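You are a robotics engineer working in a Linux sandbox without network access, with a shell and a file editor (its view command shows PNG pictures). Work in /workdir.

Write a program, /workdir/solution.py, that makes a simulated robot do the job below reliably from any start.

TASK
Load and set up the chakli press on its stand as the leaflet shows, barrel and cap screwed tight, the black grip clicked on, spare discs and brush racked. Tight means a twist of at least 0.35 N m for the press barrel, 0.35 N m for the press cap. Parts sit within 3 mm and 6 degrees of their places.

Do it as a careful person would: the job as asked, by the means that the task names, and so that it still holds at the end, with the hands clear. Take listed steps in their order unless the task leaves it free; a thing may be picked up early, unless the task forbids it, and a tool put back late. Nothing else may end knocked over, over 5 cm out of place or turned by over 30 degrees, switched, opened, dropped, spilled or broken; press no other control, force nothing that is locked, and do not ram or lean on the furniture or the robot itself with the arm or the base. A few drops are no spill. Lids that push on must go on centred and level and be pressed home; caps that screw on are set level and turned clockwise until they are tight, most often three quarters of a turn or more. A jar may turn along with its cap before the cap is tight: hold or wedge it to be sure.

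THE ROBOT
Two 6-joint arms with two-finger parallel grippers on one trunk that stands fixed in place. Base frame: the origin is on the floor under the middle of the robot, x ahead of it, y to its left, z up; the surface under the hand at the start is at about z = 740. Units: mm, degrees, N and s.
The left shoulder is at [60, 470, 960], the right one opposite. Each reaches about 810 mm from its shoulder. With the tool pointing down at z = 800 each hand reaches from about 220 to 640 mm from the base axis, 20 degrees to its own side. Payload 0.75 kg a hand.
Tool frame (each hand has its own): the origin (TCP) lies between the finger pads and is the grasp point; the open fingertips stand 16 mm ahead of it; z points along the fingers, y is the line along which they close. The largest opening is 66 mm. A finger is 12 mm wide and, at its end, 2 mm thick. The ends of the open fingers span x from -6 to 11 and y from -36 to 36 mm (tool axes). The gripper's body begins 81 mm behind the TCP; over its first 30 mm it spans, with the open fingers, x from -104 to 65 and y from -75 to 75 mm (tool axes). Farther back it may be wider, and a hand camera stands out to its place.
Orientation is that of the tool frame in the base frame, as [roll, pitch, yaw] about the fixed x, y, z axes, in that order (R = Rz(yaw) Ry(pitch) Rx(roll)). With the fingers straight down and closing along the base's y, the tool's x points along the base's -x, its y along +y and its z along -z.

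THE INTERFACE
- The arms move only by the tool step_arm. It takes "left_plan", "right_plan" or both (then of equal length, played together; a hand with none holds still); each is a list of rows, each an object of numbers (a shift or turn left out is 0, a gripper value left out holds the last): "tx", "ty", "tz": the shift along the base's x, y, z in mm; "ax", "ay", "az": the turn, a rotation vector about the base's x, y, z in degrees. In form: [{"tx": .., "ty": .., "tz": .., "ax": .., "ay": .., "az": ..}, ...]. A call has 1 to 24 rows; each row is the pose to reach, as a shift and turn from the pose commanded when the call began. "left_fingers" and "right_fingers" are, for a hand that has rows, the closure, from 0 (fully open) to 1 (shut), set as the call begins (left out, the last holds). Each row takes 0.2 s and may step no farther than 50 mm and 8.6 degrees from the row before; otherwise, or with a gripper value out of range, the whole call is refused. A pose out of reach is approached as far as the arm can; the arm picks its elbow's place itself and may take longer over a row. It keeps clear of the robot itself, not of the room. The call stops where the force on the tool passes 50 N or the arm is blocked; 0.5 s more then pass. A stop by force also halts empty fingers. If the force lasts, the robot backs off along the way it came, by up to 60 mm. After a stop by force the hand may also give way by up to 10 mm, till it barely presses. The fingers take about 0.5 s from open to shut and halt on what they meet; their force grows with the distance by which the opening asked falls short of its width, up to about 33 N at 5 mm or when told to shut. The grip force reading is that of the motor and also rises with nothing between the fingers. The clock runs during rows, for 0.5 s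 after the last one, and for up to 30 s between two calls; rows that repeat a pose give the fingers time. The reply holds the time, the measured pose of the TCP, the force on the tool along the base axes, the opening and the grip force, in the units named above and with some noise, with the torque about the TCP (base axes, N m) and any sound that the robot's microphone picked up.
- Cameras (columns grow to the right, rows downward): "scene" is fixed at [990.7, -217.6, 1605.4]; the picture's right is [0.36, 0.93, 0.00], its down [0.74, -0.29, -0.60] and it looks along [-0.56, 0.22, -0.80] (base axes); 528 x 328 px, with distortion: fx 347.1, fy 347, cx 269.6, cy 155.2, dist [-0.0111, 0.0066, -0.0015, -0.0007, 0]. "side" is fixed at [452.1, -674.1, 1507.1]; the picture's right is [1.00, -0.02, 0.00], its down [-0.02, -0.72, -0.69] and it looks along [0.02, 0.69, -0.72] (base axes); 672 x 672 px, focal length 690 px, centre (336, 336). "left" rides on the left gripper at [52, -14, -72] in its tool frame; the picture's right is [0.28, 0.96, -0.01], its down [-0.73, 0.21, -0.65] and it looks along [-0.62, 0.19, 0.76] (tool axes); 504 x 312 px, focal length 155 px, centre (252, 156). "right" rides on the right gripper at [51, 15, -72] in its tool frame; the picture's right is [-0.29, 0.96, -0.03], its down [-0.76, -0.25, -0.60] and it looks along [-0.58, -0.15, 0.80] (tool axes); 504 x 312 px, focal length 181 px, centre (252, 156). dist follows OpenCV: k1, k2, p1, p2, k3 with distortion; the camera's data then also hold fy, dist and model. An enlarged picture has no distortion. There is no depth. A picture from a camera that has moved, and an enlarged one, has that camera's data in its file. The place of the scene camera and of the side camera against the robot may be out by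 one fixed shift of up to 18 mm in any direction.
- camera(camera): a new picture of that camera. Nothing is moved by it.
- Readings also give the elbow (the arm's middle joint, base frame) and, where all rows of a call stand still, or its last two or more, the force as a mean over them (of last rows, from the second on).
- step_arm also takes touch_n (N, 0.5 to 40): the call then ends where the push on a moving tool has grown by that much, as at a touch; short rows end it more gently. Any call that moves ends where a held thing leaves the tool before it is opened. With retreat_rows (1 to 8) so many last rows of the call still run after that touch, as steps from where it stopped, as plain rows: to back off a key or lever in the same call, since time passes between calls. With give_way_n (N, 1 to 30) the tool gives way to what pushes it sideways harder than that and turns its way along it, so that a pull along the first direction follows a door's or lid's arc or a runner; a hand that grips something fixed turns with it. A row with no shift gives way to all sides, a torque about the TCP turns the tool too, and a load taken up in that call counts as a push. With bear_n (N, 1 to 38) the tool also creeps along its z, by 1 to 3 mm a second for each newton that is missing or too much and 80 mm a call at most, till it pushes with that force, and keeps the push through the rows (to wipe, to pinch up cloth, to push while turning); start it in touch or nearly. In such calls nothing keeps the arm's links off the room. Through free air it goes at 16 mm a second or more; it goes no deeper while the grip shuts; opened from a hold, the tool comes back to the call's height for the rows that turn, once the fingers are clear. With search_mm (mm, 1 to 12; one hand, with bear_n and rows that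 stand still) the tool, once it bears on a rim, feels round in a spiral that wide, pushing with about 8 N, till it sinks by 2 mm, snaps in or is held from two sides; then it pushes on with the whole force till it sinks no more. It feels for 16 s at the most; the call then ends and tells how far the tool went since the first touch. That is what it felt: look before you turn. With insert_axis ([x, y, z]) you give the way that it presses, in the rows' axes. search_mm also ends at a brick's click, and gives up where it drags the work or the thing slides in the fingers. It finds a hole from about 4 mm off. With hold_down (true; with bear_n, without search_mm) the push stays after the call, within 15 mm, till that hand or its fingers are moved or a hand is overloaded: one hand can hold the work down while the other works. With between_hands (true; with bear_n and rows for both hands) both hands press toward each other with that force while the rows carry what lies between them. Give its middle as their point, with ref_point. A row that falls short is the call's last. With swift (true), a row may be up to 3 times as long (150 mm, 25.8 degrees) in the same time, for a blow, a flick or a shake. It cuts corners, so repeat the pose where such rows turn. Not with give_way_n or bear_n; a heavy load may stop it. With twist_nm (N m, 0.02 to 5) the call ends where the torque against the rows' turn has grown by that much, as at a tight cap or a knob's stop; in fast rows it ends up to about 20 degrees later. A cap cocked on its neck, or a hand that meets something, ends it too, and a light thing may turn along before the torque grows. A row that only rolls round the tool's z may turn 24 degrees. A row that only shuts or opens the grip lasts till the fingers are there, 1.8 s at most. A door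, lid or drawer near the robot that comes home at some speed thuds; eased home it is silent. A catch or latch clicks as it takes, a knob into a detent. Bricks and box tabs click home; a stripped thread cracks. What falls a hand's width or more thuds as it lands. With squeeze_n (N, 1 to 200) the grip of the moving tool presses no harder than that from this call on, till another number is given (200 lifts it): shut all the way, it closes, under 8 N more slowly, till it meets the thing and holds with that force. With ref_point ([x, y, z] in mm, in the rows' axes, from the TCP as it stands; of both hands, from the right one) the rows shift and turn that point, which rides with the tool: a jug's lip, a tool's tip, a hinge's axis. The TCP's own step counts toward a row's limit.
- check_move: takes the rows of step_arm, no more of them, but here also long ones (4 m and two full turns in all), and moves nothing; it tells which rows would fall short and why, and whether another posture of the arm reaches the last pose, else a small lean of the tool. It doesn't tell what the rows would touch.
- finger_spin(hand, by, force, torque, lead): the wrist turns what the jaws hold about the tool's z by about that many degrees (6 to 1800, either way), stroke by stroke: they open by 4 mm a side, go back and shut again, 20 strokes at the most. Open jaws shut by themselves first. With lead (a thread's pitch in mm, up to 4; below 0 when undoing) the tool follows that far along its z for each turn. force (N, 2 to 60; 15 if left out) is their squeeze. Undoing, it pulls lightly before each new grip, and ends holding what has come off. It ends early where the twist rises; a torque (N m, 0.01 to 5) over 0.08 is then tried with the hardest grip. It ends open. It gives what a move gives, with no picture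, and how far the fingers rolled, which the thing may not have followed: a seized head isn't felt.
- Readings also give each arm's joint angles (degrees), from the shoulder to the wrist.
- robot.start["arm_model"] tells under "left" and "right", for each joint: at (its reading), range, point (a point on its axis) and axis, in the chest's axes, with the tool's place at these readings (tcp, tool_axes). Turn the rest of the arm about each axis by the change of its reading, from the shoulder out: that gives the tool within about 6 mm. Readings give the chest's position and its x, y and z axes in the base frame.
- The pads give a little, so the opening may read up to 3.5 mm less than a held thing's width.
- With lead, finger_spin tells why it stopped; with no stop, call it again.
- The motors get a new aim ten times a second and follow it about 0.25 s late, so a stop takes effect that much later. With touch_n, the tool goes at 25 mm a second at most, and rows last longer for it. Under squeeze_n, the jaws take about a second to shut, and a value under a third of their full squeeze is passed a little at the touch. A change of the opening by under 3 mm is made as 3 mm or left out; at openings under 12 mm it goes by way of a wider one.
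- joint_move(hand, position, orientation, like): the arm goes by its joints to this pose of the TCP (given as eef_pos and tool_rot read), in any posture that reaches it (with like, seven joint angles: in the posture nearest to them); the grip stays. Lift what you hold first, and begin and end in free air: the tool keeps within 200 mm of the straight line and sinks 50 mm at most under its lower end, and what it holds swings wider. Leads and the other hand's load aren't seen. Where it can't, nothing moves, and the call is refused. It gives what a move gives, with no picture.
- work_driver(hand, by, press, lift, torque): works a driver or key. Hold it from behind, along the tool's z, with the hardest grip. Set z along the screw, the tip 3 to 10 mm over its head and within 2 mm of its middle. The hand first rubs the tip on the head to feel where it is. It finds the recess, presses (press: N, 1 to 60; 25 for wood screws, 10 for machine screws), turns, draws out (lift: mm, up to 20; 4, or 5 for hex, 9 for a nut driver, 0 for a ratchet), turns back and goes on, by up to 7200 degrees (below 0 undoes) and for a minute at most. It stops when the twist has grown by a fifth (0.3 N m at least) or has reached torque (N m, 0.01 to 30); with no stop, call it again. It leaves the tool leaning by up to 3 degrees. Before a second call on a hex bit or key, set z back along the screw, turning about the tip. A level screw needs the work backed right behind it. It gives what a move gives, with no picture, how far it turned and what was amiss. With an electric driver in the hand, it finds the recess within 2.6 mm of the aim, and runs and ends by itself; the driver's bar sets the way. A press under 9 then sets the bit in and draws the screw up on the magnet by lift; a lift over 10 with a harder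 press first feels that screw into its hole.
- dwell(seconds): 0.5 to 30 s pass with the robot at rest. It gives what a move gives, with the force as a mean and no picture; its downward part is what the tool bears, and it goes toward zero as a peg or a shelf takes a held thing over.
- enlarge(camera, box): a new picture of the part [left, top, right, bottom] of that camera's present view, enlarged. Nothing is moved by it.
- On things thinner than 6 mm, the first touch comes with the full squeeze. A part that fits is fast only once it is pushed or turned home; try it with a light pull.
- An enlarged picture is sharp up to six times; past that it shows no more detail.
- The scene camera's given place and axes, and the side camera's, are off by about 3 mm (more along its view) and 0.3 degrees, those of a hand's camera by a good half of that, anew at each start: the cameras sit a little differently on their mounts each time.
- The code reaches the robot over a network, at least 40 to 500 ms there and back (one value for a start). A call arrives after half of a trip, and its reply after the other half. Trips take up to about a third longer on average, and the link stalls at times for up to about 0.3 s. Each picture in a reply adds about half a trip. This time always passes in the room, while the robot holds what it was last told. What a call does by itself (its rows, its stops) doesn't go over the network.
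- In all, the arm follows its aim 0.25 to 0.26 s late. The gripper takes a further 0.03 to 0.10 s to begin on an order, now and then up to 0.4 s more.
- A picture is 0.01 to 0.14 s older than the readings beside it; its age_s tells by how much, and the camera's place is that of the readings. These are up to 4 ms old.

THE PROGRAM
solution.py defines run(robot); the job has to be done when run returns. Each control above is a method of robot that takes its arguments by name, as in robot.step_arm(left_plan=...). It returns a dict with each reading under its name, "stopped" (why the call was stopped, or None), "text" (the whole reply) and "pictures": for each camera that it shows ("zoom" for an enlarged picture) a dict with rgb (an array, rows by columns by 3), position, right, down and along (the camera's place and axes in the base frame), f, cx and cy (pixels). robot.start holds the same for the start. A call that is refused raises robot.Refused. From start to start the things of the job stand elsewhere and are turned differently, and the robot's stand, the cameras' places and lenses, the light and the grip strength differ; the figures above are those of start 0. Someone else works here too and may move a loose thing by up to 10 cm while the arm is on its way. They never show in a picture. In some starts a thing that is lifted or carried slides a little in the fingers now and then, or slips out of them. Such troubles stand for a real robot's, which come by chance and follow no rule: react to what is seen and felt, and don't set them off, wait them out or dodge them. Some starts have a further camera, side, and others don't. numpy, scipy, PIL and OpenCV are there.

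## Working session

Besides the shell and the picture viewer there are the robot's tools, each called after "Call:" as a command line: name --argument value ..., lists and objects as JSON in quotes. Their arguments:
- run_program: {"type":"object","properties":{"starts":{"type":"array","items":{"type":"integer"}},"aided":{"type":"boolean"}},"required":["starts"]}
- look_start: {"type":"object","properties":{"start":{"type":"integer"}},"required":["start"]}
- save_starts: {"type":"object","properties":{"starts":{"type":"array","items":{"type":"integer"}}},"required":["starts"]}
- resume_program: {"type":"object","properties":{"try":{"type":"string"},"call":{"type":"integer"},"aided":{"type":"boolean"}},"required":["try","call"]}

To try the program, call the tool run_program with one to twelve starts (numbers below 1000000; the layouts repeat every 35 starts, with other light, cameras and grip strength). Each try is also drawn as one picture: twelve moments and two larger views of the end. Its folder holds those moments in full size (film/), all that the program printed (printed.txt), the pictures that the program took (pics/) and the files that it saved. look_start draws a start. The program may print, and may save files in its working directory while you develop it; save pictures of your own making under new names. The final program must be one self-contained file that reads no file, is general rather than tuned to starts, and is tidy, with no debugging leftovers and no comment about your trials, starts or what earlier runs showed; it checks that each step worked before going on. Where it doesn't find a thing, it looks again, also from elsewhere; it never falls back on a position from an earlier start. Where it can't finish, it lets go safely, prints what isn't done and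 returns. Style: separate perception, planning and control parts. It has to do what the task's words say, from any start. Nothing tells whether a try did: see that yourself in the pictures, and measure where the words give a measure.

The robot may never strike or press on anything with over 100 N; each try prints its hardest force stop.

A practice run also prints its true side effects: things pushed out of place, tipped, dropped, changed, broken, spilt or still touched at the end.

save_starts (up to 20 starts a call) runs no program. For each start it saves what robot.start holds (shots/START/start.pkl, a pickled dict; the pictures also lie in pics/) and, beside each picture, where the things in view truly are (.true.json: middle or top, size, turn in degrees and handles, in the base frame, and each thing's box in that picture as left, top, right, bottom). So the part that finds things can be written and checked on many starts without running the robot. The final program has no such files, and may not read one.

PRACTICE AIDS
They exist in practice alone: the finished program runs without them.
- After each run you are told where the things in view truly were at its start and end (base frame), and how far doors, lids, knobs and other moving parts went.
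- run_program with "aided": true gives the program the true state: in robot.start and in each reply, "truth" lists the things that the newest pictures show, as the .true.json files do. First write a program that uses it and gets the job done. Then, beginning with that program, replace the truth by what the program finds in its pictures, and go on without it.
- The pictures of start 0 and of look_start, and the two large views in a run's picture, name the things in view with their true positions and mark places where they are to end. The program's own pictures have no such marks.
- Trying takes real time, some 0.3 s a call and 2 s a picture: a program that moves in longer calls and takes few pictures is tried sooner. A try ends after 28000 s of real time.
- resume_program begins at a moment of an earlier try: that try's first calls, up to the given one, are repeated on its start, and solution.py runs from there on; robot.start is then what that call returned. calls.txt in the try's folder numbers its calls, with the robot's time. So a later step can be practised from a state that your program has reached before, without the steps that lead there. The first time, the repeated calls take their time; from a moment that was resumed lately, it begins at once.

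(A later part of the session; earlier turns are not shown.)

```bash
cd /workdir; cat src/j_skills.py src/z_job.py
```

```text
# ============================================================================ control: handling

HOVER = 16.0    # how high over its first rim a part is held to be looked at
PECKS = np.r_[np.zeros((2, 3)), polygon(1, 0, 4)[[0, 2, 1, 3]]]
LEAST_TWIST = 0.42      # the twist that the task asks for, with the wrist's own friction


def holding(arm):
    """Whether the fingers stand as far apart as the part that they took is wide."""
    width = arm.hold.width * arm.load.scale
    return max(0.55, width - (12 if arm.load.kind.soft else 4.5)) < arm.gap < width + 3


class Hands(Scout):
    """The skills: take, carry, put in, let go, screw, click on."""

    def take(self, move):
        """Close the fingers on a part. Tells whether it did, or found the part elsewhere and needs a new plan."""
        part, arm, scene = move.part, move.arm, self.scene
        if not np.isfinite(move.cost):
            raise Stuck(f"the {part.name} cannot be reached")
        gap = opening(move.hold, part.scale)
        planned = part.pose
        self.travel(arm, backed_off(arm, part.pose @ move.grasp, 80))
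        if abs(arm.gap - gap) > 3:
            arm.set_gap(gap, squeeze_n=200)
        views = []
        for distance in (35, None):
            views.append(arm.look(np.vstack(part.solids()), 12))
            if not self.see(part, views):
                self.refind_stand() if part is scene.stand else self.refind(part)
                return False
            if (np.array(part.offset(part.pose, planned)) > 8).any():
                return False
            if distance:
                arm.line_to(backed_off(arm, part.pose @ move.grasp, distance), 80)
        tool = part.pose @ move.grasp
        self.close_in(arm, tool, move.hold.depth + 9, abs(gap - move.hold.width * part.scale) / 2)
        if move.hold.grounded:
            arm.line_to(shift(-Z * 1.5) @ tool, 10, force=-3 * Z)
        slide = inverse(tool) @ arm.pose
        if move.hold.inside:
            arm.widen(move.hold.width * part.scale)
        else:
            arm.set_gap(0, rows=4, squeeze_n=4 if part.kind.soft else 200)
        say("  closed", part.name, "gap", arm.gap, "of", move.hold.width * part.scale, difference(slide, np.eye(4)))  # DEV
        arm.load, arm.hold = part, move.hold
        arm.grasp = move.grasp @ motion(difference(slide, np.eye(4)) * [1, 0, 1, 0, 1, 0])
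        if not holding(arm):
            raise Mishap(f"the fingers did not close on the {part.name}")
        return True

    def see(self, part, views):
        if part is self.scene.stand:
            return self.see_stand(views[-1], 8)
        found = self.scene.refine(part, views[-1:], 8)
        if found.good and len(views) > 1 and part.offset(found.pose, part.pose)[0] < 3:
            part.pose = found.pose
            found = self.scene.refine(part, views)
        found.score += part.kind.ragged
        if found.good:
            part.pose = part.settled(found.pose)
        return found.good

    def close_in(self, arm, tool, above, play):
        """Bring the open fingers down round a part."""
        for _ in range(3):
            self.settle(arm, shift(Z * above) @ tool, min(2.5, 0.5 * play))
            arm.line_to(tool, 20)
            if length((arm.pose - tool)[:3, 3]) > 1.5:
                arm.line_to(tool, 10)
            if length((arm.pose - tool)[:3, 3]) < 3:
                return
        raise Mishap("the fingers did not get round the part")

    @staticmethod
    def settle(arm, tool, tolerance, tries=4):
        """Come down to a pose in free air, again if the joints stick too far beside it."""
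        for attempt in range(tries):
            if attempt:
                arm.line_to(shift(Z * 5) @ tool, 30, rest=0)
            arm.line_to(tool, 15 if attempt else 40)
            say("   settle", difference(arm.pose, tool))  # DEV
            if length((arm.pose - tool)[:2, 3]) < tolerance:
                break

    def check_load(self, arm):
        """See how the part sits in the fingers. Returns by how many mm it has slid."""
        part, tool = arm.load, arm.pose
        if not holding(arm):
            raise Mishap(f"the {part.name} has slipped out")
        before = part.pose = tool @ inverse(arm.grasp)
        squash = min(1, (arm.gap + 1) / (arm.hold.width * part.scale)) if part.kind.soft else 1
        wobble = 0 if arm.hold.flat or part.kind.soft else 1.5
        found = match_held(part, arm.look(np.vstack(part.solids()), 10), tool, squash, wobble)
        say("  held", part.name, found.score, int(found.shown), arm.gap, carry(found.pose - part.pose, part.middle) @ arm.pose[:3, :3], difference(found.pose, part.pose)[3:] @ arm.pose[:3, :3])  # DEV
        if found.good:
            part.pose, arm.grasp = found.pose, inverse(found.pose) @ tool
        elif found.score < 0.3:
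            raise Mishap(f"the {part.name} is not in the fingers as it was taken")
        return np.linalg.norm(carry(part.pose - before, part.shape.corners), axis=1).max()

    def bring(self, arm, goal, height):
        """Carry the held part over a pose. Returns the turn, of those that leave it the same, that it has there."""
        for _ in range(3):
            alike = self.planner.best_alike(arm, goal)
            if alike is None:
                raise Mishap(f"the {arm.load.name} cannot be set down as it is held")
            self.travel(arm, arm.chain.within_reach(shift(Z * (height + HOVER)) @ goal @ alike @ arm.grasp, 20), 120)
            if self.check_load(arm) < 5:
                break
        return alike

    def pass_rim(self, arm, place, spread, depth):
        """Lower the held part `depth` mm past a rim that it meets within `spread` mm of this place, if it goes in."""
        for attempt, aside in enumerate(spread * PECKS):
            tool = place @ arm.grasp
            aim = shift(aside) @ tool
            self.settle(arm, shift(Z * 4) @ aim, 1.2, 2)
            if attempt % 2 and self.check_load(arm) > 2:
                break
            for deep in range(3, depth + 7, 3):
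                arm.line_to(shift(-Z * deep) @ aim, 12, learn=False)
                sunk = (tool - arm.pose)[2, 3]
                say("   rim", attempt, deep, difference(arm.pose, tool)[:3] @ self.scene.stand.pose[:3, :3], difference(arm.pose, tool)[3:])  # DEV
                if sunk > depth:
                    return True
                if deep - sunk > 3:
                    break
        return False

    @staticmethod
    def set_down(arm, tool, slack):
        """Lower the held part till it rests, pushing if that is over `slack` mm short. Tells whether it came near."""
        for push in (2, 5, 8):
            arm.line_to(shift(-Z * 1.5) @ tool, 30, force=-push * Z)
            say("   down", push, difference(arm.pose, tool))  # DEV
            if (arm.pose - tool)[2, 3] < slack:
                return True
        return (arm.pose - tool)[2, 3] < slack + 5

    @staticmethod
    def push_home(arm, tool):
        """Push the held part down a bore that grips it, with little more force than that takes."""
        push = 0
        for _ in range(30):
            short = (arm.pose - tool)[2, 3]
            if short < 0.8 or push > 28:
                break
            aim = max(short - 6, 0)
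            arm.line_to(shift(Z * aim) @ tool, 20, force=-push * Z)
            say("   push", push, arm.force[2], difference(arm.pose, tool))  # DEV
            push += np.clip(0.6 * ((arm.pose - tool)[2, 3] - aim), -1, 3)

    def push_in(self, arm, tool, depth):
        """Push the held part so deep into a bore that may grip it. Tells whether it entered."""
        self.settle(arm, shift(Z * (depth + 3)) @ tool, 0.8)
        arm.load.mounted = True
        self.push_home(arm, tool)
        arm.load.mounted = (arm.pose - tool)[2, 3] < depth - 4
        return arm.load.mounted

    def push_on(self, part, seat, holds):
        """Set a part upright and home that is in its bore already, where lifting it would take the press along."""
        move, _ = self.planner.stroke(part, holds)
        if not self.take(move):
            raise Mishap(f"the {part.name} is not where it was")
        arm = move.arm
        tool = min(seat @ part.symmetries @ arm.grasp, key=lambda tool: length(difference(tool, arm.pose)[3:]))
        arm.line_to(shift(Z * max((arm.pose - tool)[2, 3], 0)) @ tool, 15, learn=False)
        self.push_home(arm, tool)
        self.let_go(arm)

    def hang(self, arm, tool, slack):
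        """Hold a part still at a pose, or as much higher as the fingers need to open. Tells whether it got there."""
        fingers = carry(tool, hand_points(round(arm.gap), arm.side))
        room = 3.5 if arm.load.kind.soft else 1.2
        tool = shift(Z * max(0, Relief(self.scene, arm.load).overlap(fingers, 0) + room)) @ tool
        self.settle(arm, tool, 0.7, 10)
        if (arm.pose - tool)[2, 3] < -0.5:
            arm.line_to(shift(Z * 0.5) @ tool, 10)
        return (arm.pose - tool)[2, 3] < slack

    def let_go(self, arm, drop=0.0):
        """Open the fingers, little by little if the part has a drop to fall, and draw back to where the hand sees it."""
        part, tool = arm.load, arm.pose
        part.pose, arm.load = shift(-Z * drop) @ tool @ inverse(arm.grasp), None
        if not drop:
            arm.exert(tool)
        else:
            arm.widen(arm.hold.width * part.scale + 1)
            if part.kind.soft:
                arm.line_to(shift(Z * 10) @ tool, 30)
        arm.set_gap(opening(arm.hold, part.scale), rows=3)
        arm.line_to(arm.chain.within_reach(shift(Z * 25) @ tool, 20), 40)
        self.travel(arm, backed_off(arm, tool, 85), 100)

    def put_aside(self, arm, place):
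        alike = self.bring(arm, place, 14 * (arm.load.kind is DISC))
        self.set_down(arm, place @ alike @ arm.grasp, 4)
        self.let_go(arm)

    def lay_down(self, arm):
        """Put what a hand holds on a free place, going by feel."""
        arm.load.pose = arm.pose @ inverse(arm.grasp)
        place = self.planner.resting_place(arm)
        if place is not None:
            tool = place @ self.planner.best_alike(arm, place) @ arm.grasp
            self.travel(arm, arm.chain.within_reach(shift(Z * 25) @ tool, 20), 120)
            self.set_down(arm, tool, 4)
        self.let_go(arm)

    def end_stroke(self, arm):
        part, seated = arm.load, arm.load.pose
        self.let_go(arm)
        part.pose = seated
        self.check_stand(arm)

    def screw(self, part, tightening):
        """Turn a part down its thread, stroke by stroke, until it has borne the twist long enough."""
        beats = tightening.beats
        for _ in range(20):
            part.pose = part.settled(part.pose)
            move, angle = self.planner.stroke(part, tightening.holds)
            if not self.take(move):
                raise Mishap(f"the {part.name} is not where it was")
            arm = move.arm
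            begun = arm.q[5]  # DEV
            if self.spin(arm, angle):
                beats = self.tighten(arm, tightening, beats)
            say("  stroke", part.name, arm.name, angle, begun - arm.q[5], beats)  # DEV
            self.end_stroke(arm)
            if beats <= 0:
                return
        raise Stuck(f"the {part.name} does not get tight")

    @staticmethod
    def spin(arm, angle):
        """Turn the held part clockwise down its thread. Tells whether the twist has risen."""
        start = arm.pose
        axis = (start @ inverse(arm.grasp))[:3, 3]
        arm.exert(start, 3)
        path = [shift(-Z * LEAD * a / 360) @ turn(-Z * a, axis) @ start for a in np.linspace(0, angle, 60)[1:]]
        reply = arm.follow(arm.chain.solve(np.array(path)), 34, force=-3 * Z, twist_nm=0.2)
        return bool(reply["stopped"]) or arm.torque[2] > 0.2

    @staticmethod
    def tighten(arm, tightening, beats):
        """Keep up the twist on the held part for some beats, or till it turns on or slips far. Returns those left.

        A beat in which the pads slip counts the less, the weaker the twist was.
        """
        start, turned = arm.pose, 0
        axis = (start @ inverse(arm.grasp))[:3, 3]
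        asked = wanted = tightening.twist
        for _ in range(3 * tightening.beats + 10):
            arm.exert(shift(Z * (arm.pose - start)[2, 3]) @ turn(-Z * turned, axis) @ start, tightening.push, asked)
            turned = difference(start, arm.pose)[5]
            beats -= np.interp(arm.torque[2], [LEAST_TWIST, 0.82 * wanted], [0, 1])
            asked = min(asked + np.clip(0.5 * (wanted - arm.torque[2]), -0.3, 0.07), 1.3 * wanted)
            say("   twist", turned, arm.torque[2], arm.force[2], (arm.pose - start)[2, 3])  # DEV
            if beats <= 0 or turned > 32:
                break
        return beats

    def click_on(self, grip, rod):
        """Press the grip home while the other hand pinches the rod, which spares the dough."""
        cost, holder, pinch, presser, press = self.planner.brace(rod, carry(grip.pose, Z * GRIP_HEIGHT * grip.scale))
        say("brace", cost, holder.name, holder.chain.solve(pinch).round(), pinch[:3, 2], presser.chain.solve(press).round())  # DEV
        if not np.isfinite(cost):
            raise Stuck("the press cannot be reached with both hands")
        holder.set_gap(WIDEST, squeeze_n=200)
        presser.set_gap(0, squeeze_n=200)
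        self.travel(holder, pinch @ shift(-Z * 60))
        try:
            self.pinch(holder, pinch, ROD_WIDTH * grip.scale)
            pinched, self.active = holder.pose, None
            self.travel(presser, presser.chain.within_reach(shift(Z * 25) @ press, 20), 120)
            self.press(presser, press)
            holder.line_to(shift(Z) @ pinched, 15, force=2 * Z)
            say("  lifted", difference(holder.pose, pinched))  # DEV
        finally:
            if self.active is presser:
                self.park()
            self.active = holder
            holder.set_gap(WIDEST, rows=3)
            holder.line_to(pinch @ shift(-Z * 60), 60)

    @staticmethod
    def pinch(arm, tool, width):
        """Reach level for an upright rod and close on it, a little higher or lower if the fingers meet something."""
        for higher in (0, 2, -2, 4):
            for _ in range(4):
                arm.line_to(shift(Z * (higher + 4)) @ tool @ shift(-Z * 6), 50, rest=0)
                arm.line_to(shift(Z * higher) @ tool, 15)
                say("   pinch", difference(arm.pose, tool)[:3] @ tool[:3, :3])  # DEV
                if length((arm.pose - tool)[:3, 3] - Z * higher) < 1.5:
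                    break
            arm.set_gap(0, rows=4)
            say("   pinched", arm.gap, difference(arm.pose, tool)[:3] @ tool[:3, :3])  # DEV
            if abs(arm.gap + 1 - width) < 3:
                return
            arm.set_gap(WIDEST, rows=3)
        raise Mishap("the fingers did not close on the plunger's rod")

    def press(self, arm, tool):
        """Push down with the shut fingers, harder and harder until there is a snap."""
        self.settle(arm, shift(Z * 5) @ tool, 1.5)
        arm.line_to(tool, 15, force=-2 * Z)
        for push in range(4, 47, 3):
            if arm.snapped or arm.force[2] > 37 or (tool - arm.pose)[2, 3] > 11:
                break
            arm.exert(shift(Z * (arm.pose - tool)[2, 3]) @ tool, push)
            say("   press", push, arm.force[2], difference(arm.pose, tool)[:3])  # DEV
        arm.exert(arm.pose)
        arm.line_to(arm.chain.within_reach(shift(Z * 25) @ tool, 20), 40)

    def drag_stand(self, move):
        stand = self.scene.stand
        goal = shift(move) @ stand.pose
        for _ in range(3):
            relief = Relief(self.scene, stand)
            plan = self.planner.best_move(stand, *(self.planner.hold_costs(stand, pose, relief)
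                                                   for pose in (stand.pose, goal)))
            say("drag", move, plan.cost)  # DEV
            if np.isfinite(plan.cost) and self.take(plan):
                break
        else:
            raise Mishap("the stand could not be taken")
        arm, start = plan.arm, plan.arm.pose
        way = (goal - stand.pose)[:3, 3]
        pull = 11 * unit(way)
        for share in [*np.linspace(0, 1, int(length(way) / 30) + 2)[1:], 1, 1]:
            aim = shift(share * way) @ start
            arm.line_to(aim, 40, force=pull - (3 + 0.4 * length(pull)) * Z)
            lag = (aim - arm.pose)[:3, 3]
            pull += 0.18 * lag * [1, 1, 0]
            say("  dragged", lag, pull, arm.gap, arm.force)  # DEV
            if lag[2] < -3.5 or length(pull) > 25 or (share == 1 and length(lag) < 5):
                break
        self.release_stand(arm)
        say("  stand now", difference(stand.pose, goal))  # DEV

    def release_stand(self, arm):
        stand, before = self.scene.stand, self.scene.stand.pose
        self.let_go(arm)
        after, stand.pose = stand.pose, before
        self.scene.move_stand(shift([*after[:2, 3], before[2, 3]]) @ turn(Z * heading(after[:, 0])))
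        self.refind_stand()


# ============================================================================ the job

@dataclass
class Step:
    """One picture of the leaflet. A place is given as a part that is already there and a point in its frame."""
    part: Part
    rims: list          # the places where the part meets a rim on its way down
    seat: tuple
    drop: float = 0.0   # how far above its seat it is let go, where the fingers cannot follow it down
    slack: float = 2.0  # how far short of its seat it may rest before it is screwed or pressed home
    snug: bool = False  # whether the bore past its rim may grip it
    attitude: np.ndarray = field(default_factory=lambda: np.eye(4))
    done: bool = False


def leaflet_steps(scene):
    stand, middle = scene.stand, POCKET * [1, 1, 0]
    ring, star, barrel, dough, plunger, wing, cap, grip, brush = scene.parts[len(SLOTS):]
    scene.parts[:len(SLOTS)] = sorted(scene.parts[:len(SLOTS)], key=lambda disc: disc.centre[0])
    on_edge = turn(Y * 90) @ shift(-scene.parts[0].middle)
    return [*(Step(disc, [(stand, slot + Z * 22.5)], (stand, slot + Z * 9), attitude=on_edge)
              for disc, slot in zip(scene.parts, SLOTS)),
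            Step(ring, [(stand, middle)], (stand, POCKET)),
            Step(star, [], (ring, Z * 5.6), drop=14.5),
            Step(barrel, [(ring, Z * 17.8)], (ring, Z * 8), slack=6.5),
            Step(dough, [(barrel, Z * 85)], (barrel, Z * 0), drop=49.5, slack=5),
            Step(plunger, [(barrel, Z * 88)], (barrel, Z * 58.2), slack=1, snug=True),
            Step(wing, [(barrel, Z * 87.3)], (barrel, Z * 70.2), attitude=turn(Z * 1.5)),
            Step(cap, [(plunger, Z * 71), (plunger, Z * 57), (barrel, Z * 88)], (barrel, Z * 76.5), slack=7),
            Step(grip, [(plunger, Z * 88)], (plunger, Z * 74), slack=3.5),
            Step(brush, [(stand, SOCKET + Z * 18)], (stand, SOCKET), slack=4)]


class Job(Hands):
    """Works through the leaflet, checks each step and tries it again after a mishap."""

    steps = ()

    def work(self):
        self.persist(self.get_bearings)
        self.steps = leaflet_steps(self.scene)
        self.persist(self.arrange_stand)
        self.order_discs()
        sequels = {BARREL: self.screw_barrel, DOUGH: self.retighten_barrel, WING: self.check_plunger,
                   CAP: self.screw_cap, GRIP: self.click_grip}
        for step in self.steps:
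            if step.part.kind is DISC and SKIP_DISCS:  # DEV
                continue  # DEV
            for arm in self.arms:
                arm.snapped = False
            self.persist(self.mount, step)
            if step.part.kind in sequels:
                self.persist(sequels[step.part.kind], step)
            step.done = True

    def persist(self, action, *arguments):
        for _ in range(6):
            try:
                self.recover()
                return action(*arguments)
            except Mishap as mishap:
                say("MISHAP", mishap)  # DEV
                reason = str(mishap)
        raise Stuck(reason)

    def step_of(self, kind):
        return next(step for step in self.steps if step.part.kind is kind)

    def recover(self):
        """After something went wrong: empty the hands, and find what has fallen or got lost."""
        for arm in self.arms:
            part = arm.load
            if part and not self.unload(arm):
                self.find_fallen(part)
        if any(step.part.pose is None for step in self.steps):
            self.find_missing()

    def unload(self, arm):
        """Let go of a part where that is safe. Tells whether it was still in the fingers."""
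        if arm.load is self.scene.stand:
            self.release_stand(arm)
        elif arm.load.mounted:
            self.end_stroke(arm)
        elif holding(arm):
            self.lay_down(arm)
        else:
            self.let_go(arm)
            return False
        return True

    def find_fallen(self, part):
        """Find a part that has left the fingers: in its seat, if it hung over that, or round about."""
        last_seen = part.centre
        step = next(step for step in self.steps if step.part is part)
        seat = self.place_of(step, step.seat)
        if length((carry(seat, part.middle) - last_seen)[:2]) < 15:
            part.pose = seat
            if self.inspect(part):
                part.mounted = self.is_in(step)
                return
        self.refind(part, last_seen)
        part.mounted = self.is_in(step)

    def place_of(self, step, place, above=0.0):
        base, point = place
        scene = self.scene
        spot = carry(base.pose, point * scene.scale) + Z * above * scene.scale
        return shift(spot) @ turn(Z * heading(scene.stand.pose[:, 0])) @ step.attitude

    def sits(self, step, slack=0.0):
        """Whether a part was last seen at its place, or no more than `slack` above it."""
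        part, seat = step.part, self.place_of(step, step.seat)
        off = carry(part.pose - seat, part.middle)
        say("SITS", part.name, carry(inverse(self.scene.stand.pose), part.pose[:3, 3]) / part.scale, off, part.offset(part.pose, seat)[1])  # DEV
        return (length(off[:2]) < (5 if part.kind.soft else 3) and -3 < off[2] < max(2.5, slack + 1)
                and part.offset(part.pose, seat)[1] < 6)

    def is_in(self, step):
        """Whether a part was last seen where it needs no lifting: at its place, or with its foot in a snug bore."""
        if not step.snug:
            return self.sits(step, step.slack)
        off = (step.part.pose - self.place_of(step, step.rims[0]))[:3, 3]
        return length(off[:2]) < 6 and off[2] < -3

    def arrange_stand(self):
        """Slide the stand to where both hands reach it well, after clearing its way."""
        for _ in range(6):
            way, blockers = self.planner.stand_shift()
            say("stand shift", way, [b.name for b in blockers], self.planner.stand_cost(self.scene.stand.pose), self.planner.stand_cost(shift(way) @ self.scene.stand.pose))  # DEV
            moves = [self.planner.clearing(part, self.planner.room_for_press(way)) for part in blockers]
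            move = min([Move(np.inf), *moves], key=COST)
            if np.isfinite(move.cost):
                if self.take(move):
                    self.put_aside(move.arm, move.stopover)
            elif way.any() and not blockers:
                self.drag_stand(way)
            else:
                return

    def order_discs(self):
        """Fill the slots toward the hand that takes the discs, so that the last one can serve to pass them on."""
        discs = self.steps[:len(SLOTS)]
        shoulder = self.handier(discs[0].part.centre).chain.shoulder
        first, last = (length(self.place_of(step, step.seat)[:3, 3] - shoulder) for step in (discs[0], discs[-1]))
        if first < last:
            self.steps[:len(SLOTS)] = discs[::-1]

    def fetch(self, step):
        part = step.part
        for _ in range(8):
            move = self.planner.move(part, self.place_of(step, step.seat, step.drop))
            np.isfinite(move.cost) and say("STEP", move.part.name, move.cost, move.arm.name, move.hold.spot, move.hold.toward, move.stopover is not None and move.stopover[:3, 3], move.arm.chain.solve(move.part.pose @ move.grasp).round())  # DEV
            if self.take(move):
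                if move.stopover is None:
                    return move.arm
                self.put_aside(move.arm, move.stopover)
        raise Mishap(f"the {part.name} could not be taken")

    def see_base(self, arm, step):
        """With the part in hand, see exactly where the things are that it has to meet. Tells whether they stayed."""
        scene, hover = self.scene, arm.pose
        bases = [base for base in dict([*step.rims, step.seat]) if base.kind in (RING, BARREL)]
        lookout = self.planner.lookout(arm, [scene.stand, *bases])
        aside = length((lookout - hover)[:3, 3]) > 1
        say("  lookout", (lookout - hover)[:3, 3] @ hover[:3, :3])  # DEV
        if aside:
            self.travel(arm, lookout, 120)
        if not self.check_stand(arm):
            return False
        for base in bases:
            found = scene.refine(base, [arm.look(np.vstack(base.solids()), 6)], sigmas=(1.5, 1.5, 0, 0, 0, 2))
            if found.good and found.shown > 90:
                base.pose = found.pose
        if aside:
            self.travel(arm, hover, 120)
        return True

    def put_in(self, arm, step, spread):
        seat = self.place_of(step, step.seat, step.drop)
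        height = (self.place_of(step, step.rims[0]) - seat)[2, 3] if step.rims else 0
        alike = self.bring(arm, seat, height)
        if not self.see_base(arm, step):
            return False
        seat = self.place_of(step, step.seat, step.drop) @ alike
        if step.snug:
            return self.push_in(arm, seat @ arm.grasp, height)
        for base, point in step.rims:
            depth = 8 if base.kind is PLUNGER else 3    # the plunger gives way on the dough
            if not self.pass_rim(arm, self.place_of(step, (base, point)) @ alike, spread, depth):
                return False
        return (self.hang if step.drop else self.set_down)(arm, seat @ arm.grasp, step.slack)

    def mount(self, step):
        part = step.part
        if not part.mounted:
            arm = self.fetch(step)
            if not any(self.put_in(arm, step, spread) for spread in (0.8, 1.3, 0.8, 1.8)):
                raise Mishap(f"the {part.name} did not go in")
            part.mounted = True
            self.let_go(arm, step.drop * part.scale)
        elif step.snug and not self.sits(step):
            self.push_on(part, self.place_of(step, step.seat), BY_PIN)
        if not self.inspect(part):
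            self.refind(part)
        part.mounted = self.is_in(step)
        if not self.sits(step, step.slack):
            raise Mishap(f"the {part.name} does not sit in its place")
        if part.kind in (RING, BARREL):
            part.pose = part.settled(part.pose)

    def check_plunger(self, _):
        """The plunger has to be upright for the cap, and the wing grip may have brushed it."""
        self.mount(self.step_of(PLUNGER))

    def screw_barrel(self, step):
        self.screw(step.part, BARREL_HOME)
        if not (self.inspect(step.part) and self.sits(step)):
            raise Mishap("the barrel is tight short of its seat")
        step.part.pose = step.part.settled(step.part.pose)

    def retighten_barrel(self, _):
        """The dough's weight settles the star disc, which eases the barrel on it."""
        self.screw(self.scene.part(BARREL), BARREL_AGAIN)

    def screw_cap(self, step):
        wing, plunger = self.scene.part(WING), self.scene.part(PLUNGER)
        self.screw(step.part, CAP_HOME)
        if not (self.inspect(step.part, wing) and self.sits(step)):
            raise Mishap("the cap is tight short of its seat")
        wing.pose = wing.settled(wing.pose, 10)
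        if not self.sits(self.step_of(WING)):
            raise Stuck("the wing grip has turned along with the cap")
        plunger.pose = shift([*step.part.pose[:2, 3], plunger.pose[2, 3]])
        self.inspect(plunger)

    def click_grip(self, step):
        grip, cap = step.part, self.scene.part(CAP)
        if not any(arm.snapped for arm in self.arms):
            self.click_on(grip, carry(cap.pose, Z * CAP_HEIGHT * cap.scale) + Z * 3)
        if not (self.inspect(grip) and self.sits(step) and any(arm.snapped for arm in self.arms)):
            raise Mishap("the black grip did not click on")

    def finish(self):
        """Leave nothing in the fingers, and the hands clear of the work."""
        for _ in range(4):
            try:
                for arm in self.arms:
                    if arm.load:
                        self.unload(arm)
                return self.park()
            except (Mishap, Stuck) as trouble:
                reason = str(trouble)
        for arm in self.arms:
            arm.set_gap(WIDEST)
        raise Stuck(reason)


def run(robot):
    job = Job(robot)
    for action in (job.work, job.finish):
        try:
            action()
        except (Mishap, Stuck) as trouble:
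            undone = [step.part.name for step in job.steps if not step.done] if job.steps else ["the whole job"]
            print(f"Stopped, because {trouble}. Not done: {', '.join(undone or ['parking the hands'])}.")
```

```bash
cd /workdir; grep -n "star" runs/035_start98/log.txt | head -30; cat lg; cat ovs
```

```text
24:[82 140s cpu22] found star disc [ 352.92 -291.97  764.45] [0. 0. 1.] 0.82 11.59
168:[318 594s cpu30] STEP star disc 0.9 right [0.  0.  1.2] [ 0.  0. -1.] False [-32.  21. 122.   0.  37.  57.]
169:[321 600s cpu30]   see star disc 0.9 280 [-0.66 -1.39 -0.06] [ 0.29 -0.06  0.42]
170:[323 603s cpu30]   see star disc 0.84 286 [ 0.12  0.4  -0.37] [ 0.06 -0.1   0.12]
171:[323 603s cpu30]   see star disc 0.88 566 [-0.13 -0.4   0.49] [ 0.02  0.03 -0.06]
174:[328 612s cpu30]   closed star disc gap 41.8 of 43.36 [ 0.3   0.16  0.65 -0.09  0.03  0.03]
179:[340 633s cpu30]   see star disc 0.52 314 [-3.18 -1.52  2.85] [-1.35 10.83 17.92]
180:[340 633s cpu30] SITS star disc [ -4.12 -27.83   2.25] [-3.46 -1.76  3.04] 10.87
181:[340 633s cpu31] STEP star disc 5.3 right [0.  0.  1.2] [-0.28  0.   -0.96] False [-51.  39.  86.   1.  49. 152.]
182:[343 642s cpu31]   see star disc 0.74 180 [-0.32 -0.04  0.96] [-2.82  1.55  2.75]
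183:[345 644s cpu31]   see star disc 0.92 244 [ 0.39 -0.01  1.43] [-4.8   7.52  0.6 ]
184:[345 644s cpu31]   see star disc 0.92 512 [-0.21 -0.03 -0.28] [-0.31  1.38 -0.05]
185:[345 644s cpu31] STEP star disc 5.12 right [0.  0.  1.2] [ 0.14  0.   -0.99] False [-48.  55.  55.  -5.  85. -20.]
186:[348 652s cpu31]   see star disc 0.92 244 [-0.23 -0.59 -0.21] [ 0.92  0.03 -0.1 ]
187:[350 654s cpu31]   see star disc 0.92 240 [-0.12 -0.25 -0.02] [ 0.06  0.09 -0.04]
188:[350 654s cpu31]   see star disc 0.93 484 [ 0.07  0.13 -0.01] [-0.01 -0.07  0.03]
190:[354 662s cpu31]   closed star disc gap 55.1 of 43.36 [ 1.08  0.21  0.9   0.07  0.29 -0.15]
191:[354 662s cpu31] MISHAP the fingers did not close on the star disc
193:[363 677s cpu32]   see star disc 0.56 284 [-3.32 -2.15  3.79] [-3.29 14.97 20.51]
194:[363 677s cpu32] SITS star disc [ -3.6  -27.88   2.68] [-3.06 -1.32  3.43] 15.24
195:[363 677s cpu32] STEP star disc 4.65 right [0.  0.  1.2] [ 0.14  0.   -0.99] False [-48.  48.  69.  -4.  70. -20.]
196:[365 681s cpu32]   see star disc 0.74 200 [-0.77 -0.19  0.66] [-3.2   2.34  1.09]
197:[367 684s cpu32]   see star disc 0.92 238 [-0.45 -0.48  1.07] [-3.3   5.02 -0.07]
198:[367 684s cpu32]   see star disc 0.93 478 [ 0.3   0.24 -0.49] [-0.05 -0.05 -0.05]
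199:[367 684s cpu32] STEP star disc 5.22 right [0.  0.  1.2] [ 0.28  0.   -0.96] False [-49.  49.  66.  -2.  74. -21.]
200:[369 686s cpu32]   see star disc 0.92 240 [ 0.36  0.16 -0.78] [-0.02 -0.24  0.01]
201:[371 688s cpu32]   see star disc 0.93 240 [-0.26 -0.25  0.83] [-0.    0.14  0.01]
202:[371 688s cpu32]   see star disc 0.93 484 [-0.05  0.12 -0.04] [-0.02 -0.01 -0.01]
204:[374 695s cpu32]   closed star disc gap 55.5 of 43.36 [ 0.46  0.06  0.06  0.05  0.13 -0.14]
205:[374 695s cpu32] MISHAP the fingers did not close on the star disc
#!/bin/bash
# lg RUN [from-call [to-call]] : compact log
awk -v a=${2:-0} -v b=${3:-99999} '{n=substr($1,2)+0; if($1~/^\[/)keep=(n>=a&&n<=b); if(keep)print}' /workdir/runs/$1/log.txt | sed -E 's/^\[([0-9]+) [0-9]+s cpu[0-9]+\]/\1/; s/\[ +/[/g; s/ +\]/]/g; s/([0-9]\.[0-9])[0-9]([] ])/\1\2/2g' | tr -s ' '
#!/usr/bin/env python
# ovs RUN n n n ... [RUN n n] : sheet of overlays (or raw pics) for call numbers
import sys,glob,cv2,numpy as np
ims=[]
for a in sys.argv[1:]:
    if 'start' in a: run=a; continue
    f=glob.glob(f'/workdir/runs/{run}/film/{a[1:]}_*') if a[0]=='f' else (a[0]!='r' and glob.glob(f'/workdir/runs/{run}/ov/{int(a):04d}_*')) or glob.glob(f'/workdir/runs/{run}/pics/{int(a.lstrip("r")):03d}_*.png')
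    im=cv2.imread(f[0]); k=min(504/im.shape[1],312/im.shape[0]); im=cv2.resize(im,None,fx=k,fy=k,interpolation=cv2.INTER_AREA); o=np.zeros((312,504,3),np.uint8); o[:im.shape[0],:im.shape[1]]=im; ims.append(o)
c=min(3,len(ims)) if len(ims)!=4 else 2; ims+=[ims[0]*0]*(-len(ims)%c)
cv2.imwrite('/workdir/v/a.jpg',np.vstack([np.hstack(ims[i:i+c]) for i in range(0,len(ims),c)]))
```

```bash
cd /workdir; ./lg 035_start98 300 345; cat tr.py; python tr.py 035_start98 322 345 star ring | head -40
```

```text
300 held ring 0.83 695 55.1 [0.0 -0.0 0.4] [0.3 -0.3 0.1]
300 lookout [0. 0. 0.]
301 see stand 0.75 [159] [-0.9 -1.0 0.3 -0.0]
302 settle [-0.98 0.8 -2.9 0.4 0.1 -0.0]
304 settle [-0.83 2. -3.1 0.5 0.4 0.0]
305 rim 0 3 [0.06 0.6 -4.1] [0.1 0.0 0.0]
306 down 2 [0.16 -0.7 1.1 -0.1 -0.0 -0.0]
315 see stand 0.81 [121] [0.9 0.1 -0.2 -0.0]
318 see ring 0.82 1287 [-0.4 0.4 -0.6] [0.1 0.0 -0.0]
318 SITS ring [-0.43 -29.9 -6.5] [-0.2 -0.3 0.4] 0.08
318 SITS ring [-0.43 -29.9 -6.5] [-0.2 -0.3 0.4] 0.08
318 STEP star disc 0.9 right [0. 0. 1.2] [0. 0. -1.] False [-32. 21. 122. 0. 37. 57.]
321 see star disc 0.9 280 [-0.66 -1.3 -0.0] [0.2 -0.0 0.4]
323 see star disc 0.84 286 [0.1 0.4 -0.3] [0.0 -0.1 0.1]
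323 see star disc 0.88 566 [-0.1 -0.4 0.4] [0.0 0.0 -0.0]
324 settle [-2.58 -1.4 -0.9 -0.1 0.4 -0.0]
326 settle [0.18 0.0 -0.4 -0.0 0.1 -0.0]
328 closed star disc gap 41.8 of 43.36 [0.3 0.1 0.6 -0.0 0.0 0.0]
330 STOPPED step_arm stopped in row 12 (right hand): the held thing left the tool; the commanded pose is now the measured one
330 MISHAP the right arm was stopped: stopped in row 12 (right hand): the held thing left the tool; the commanded pose is now the measured one
334 resync False [-0.36 -0.2 -4.3 0.0 0.0 0.2]
337 see stand 0.78 [183] [0.2 0.2 -0.1 0.1]
340 see star disc 0.52 314 [-3.1 -1.5 2.8] [-1.3 10.8 17.9]
340 SITS star disc [-4.12 -27.8 2.2] [-3.4 -1.7 3.0] 10.87
340 STEP star disc 5.3 right [0. 0. 1.2] [-0.28 0. -0.9] False [-51. 39. 86. 1. 49. 152.]
343 see star disc 0.74 180 [-0.3 -0.0 0.9] [-2.8 1.5 2.7]
345 see star disc 0.92 244 [0.3 -0.0 1.4] [-4.8 7.5 0.6]
345 see star disc 0.92 512 [-0.2 -0.0 -0.2] [-0.3 1.3 -0.0]
345 STEP star disc 5.12 right [0. 0. 1.2] [0.1 0. -0.9] False [-48. 55. 55. -5. 85. -20.]
"""tr.py RUN a b thingA thingB : true centre of A minus B, with tilt, per call that changes it"""
import sys; from dev import *
i=-1;a,b=map(int,sys.argv[2:4]);last=None
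for n,k,r in readlog(sys.argv[1],False):
    if n=='note': continue
    i+=1
    if i>b: break
    if i<a or not r.get('truth'): continue
    A,B=([t for t in r['truth'] if w in t['name']] for w in sys.argv[4:6])
    if A and B:
        s=f"{np.array(A[0]['centre'])-B[0]['centre']} yaw {A[0]['yaw']} tilt {A[0]['tilt']} | B {B[0]['centre']} tilt {B[0]['tilt']}"
        if s!=last: print(i,n[:4],s)
        last=s
322 step [ -32. -212.   -6.] yaw 70.0 tilt 0 | B [384.0, -81.0, 772.0] tilt 0
328 step [ -32. -211.   -6.] yaw 70.0 tilt 0 | B [384.0, -81.0, 772.0] tilt 0
329 step [ -33. -212.   17.] yaw 70.0 tilt 0 | B [384.0, -81.0, 772.0] tilt 0
330 step [-4. -2.  3.] yaw 80.0 tilt 23 | B [384.0, -81.0, 772.0] tilt 0
```

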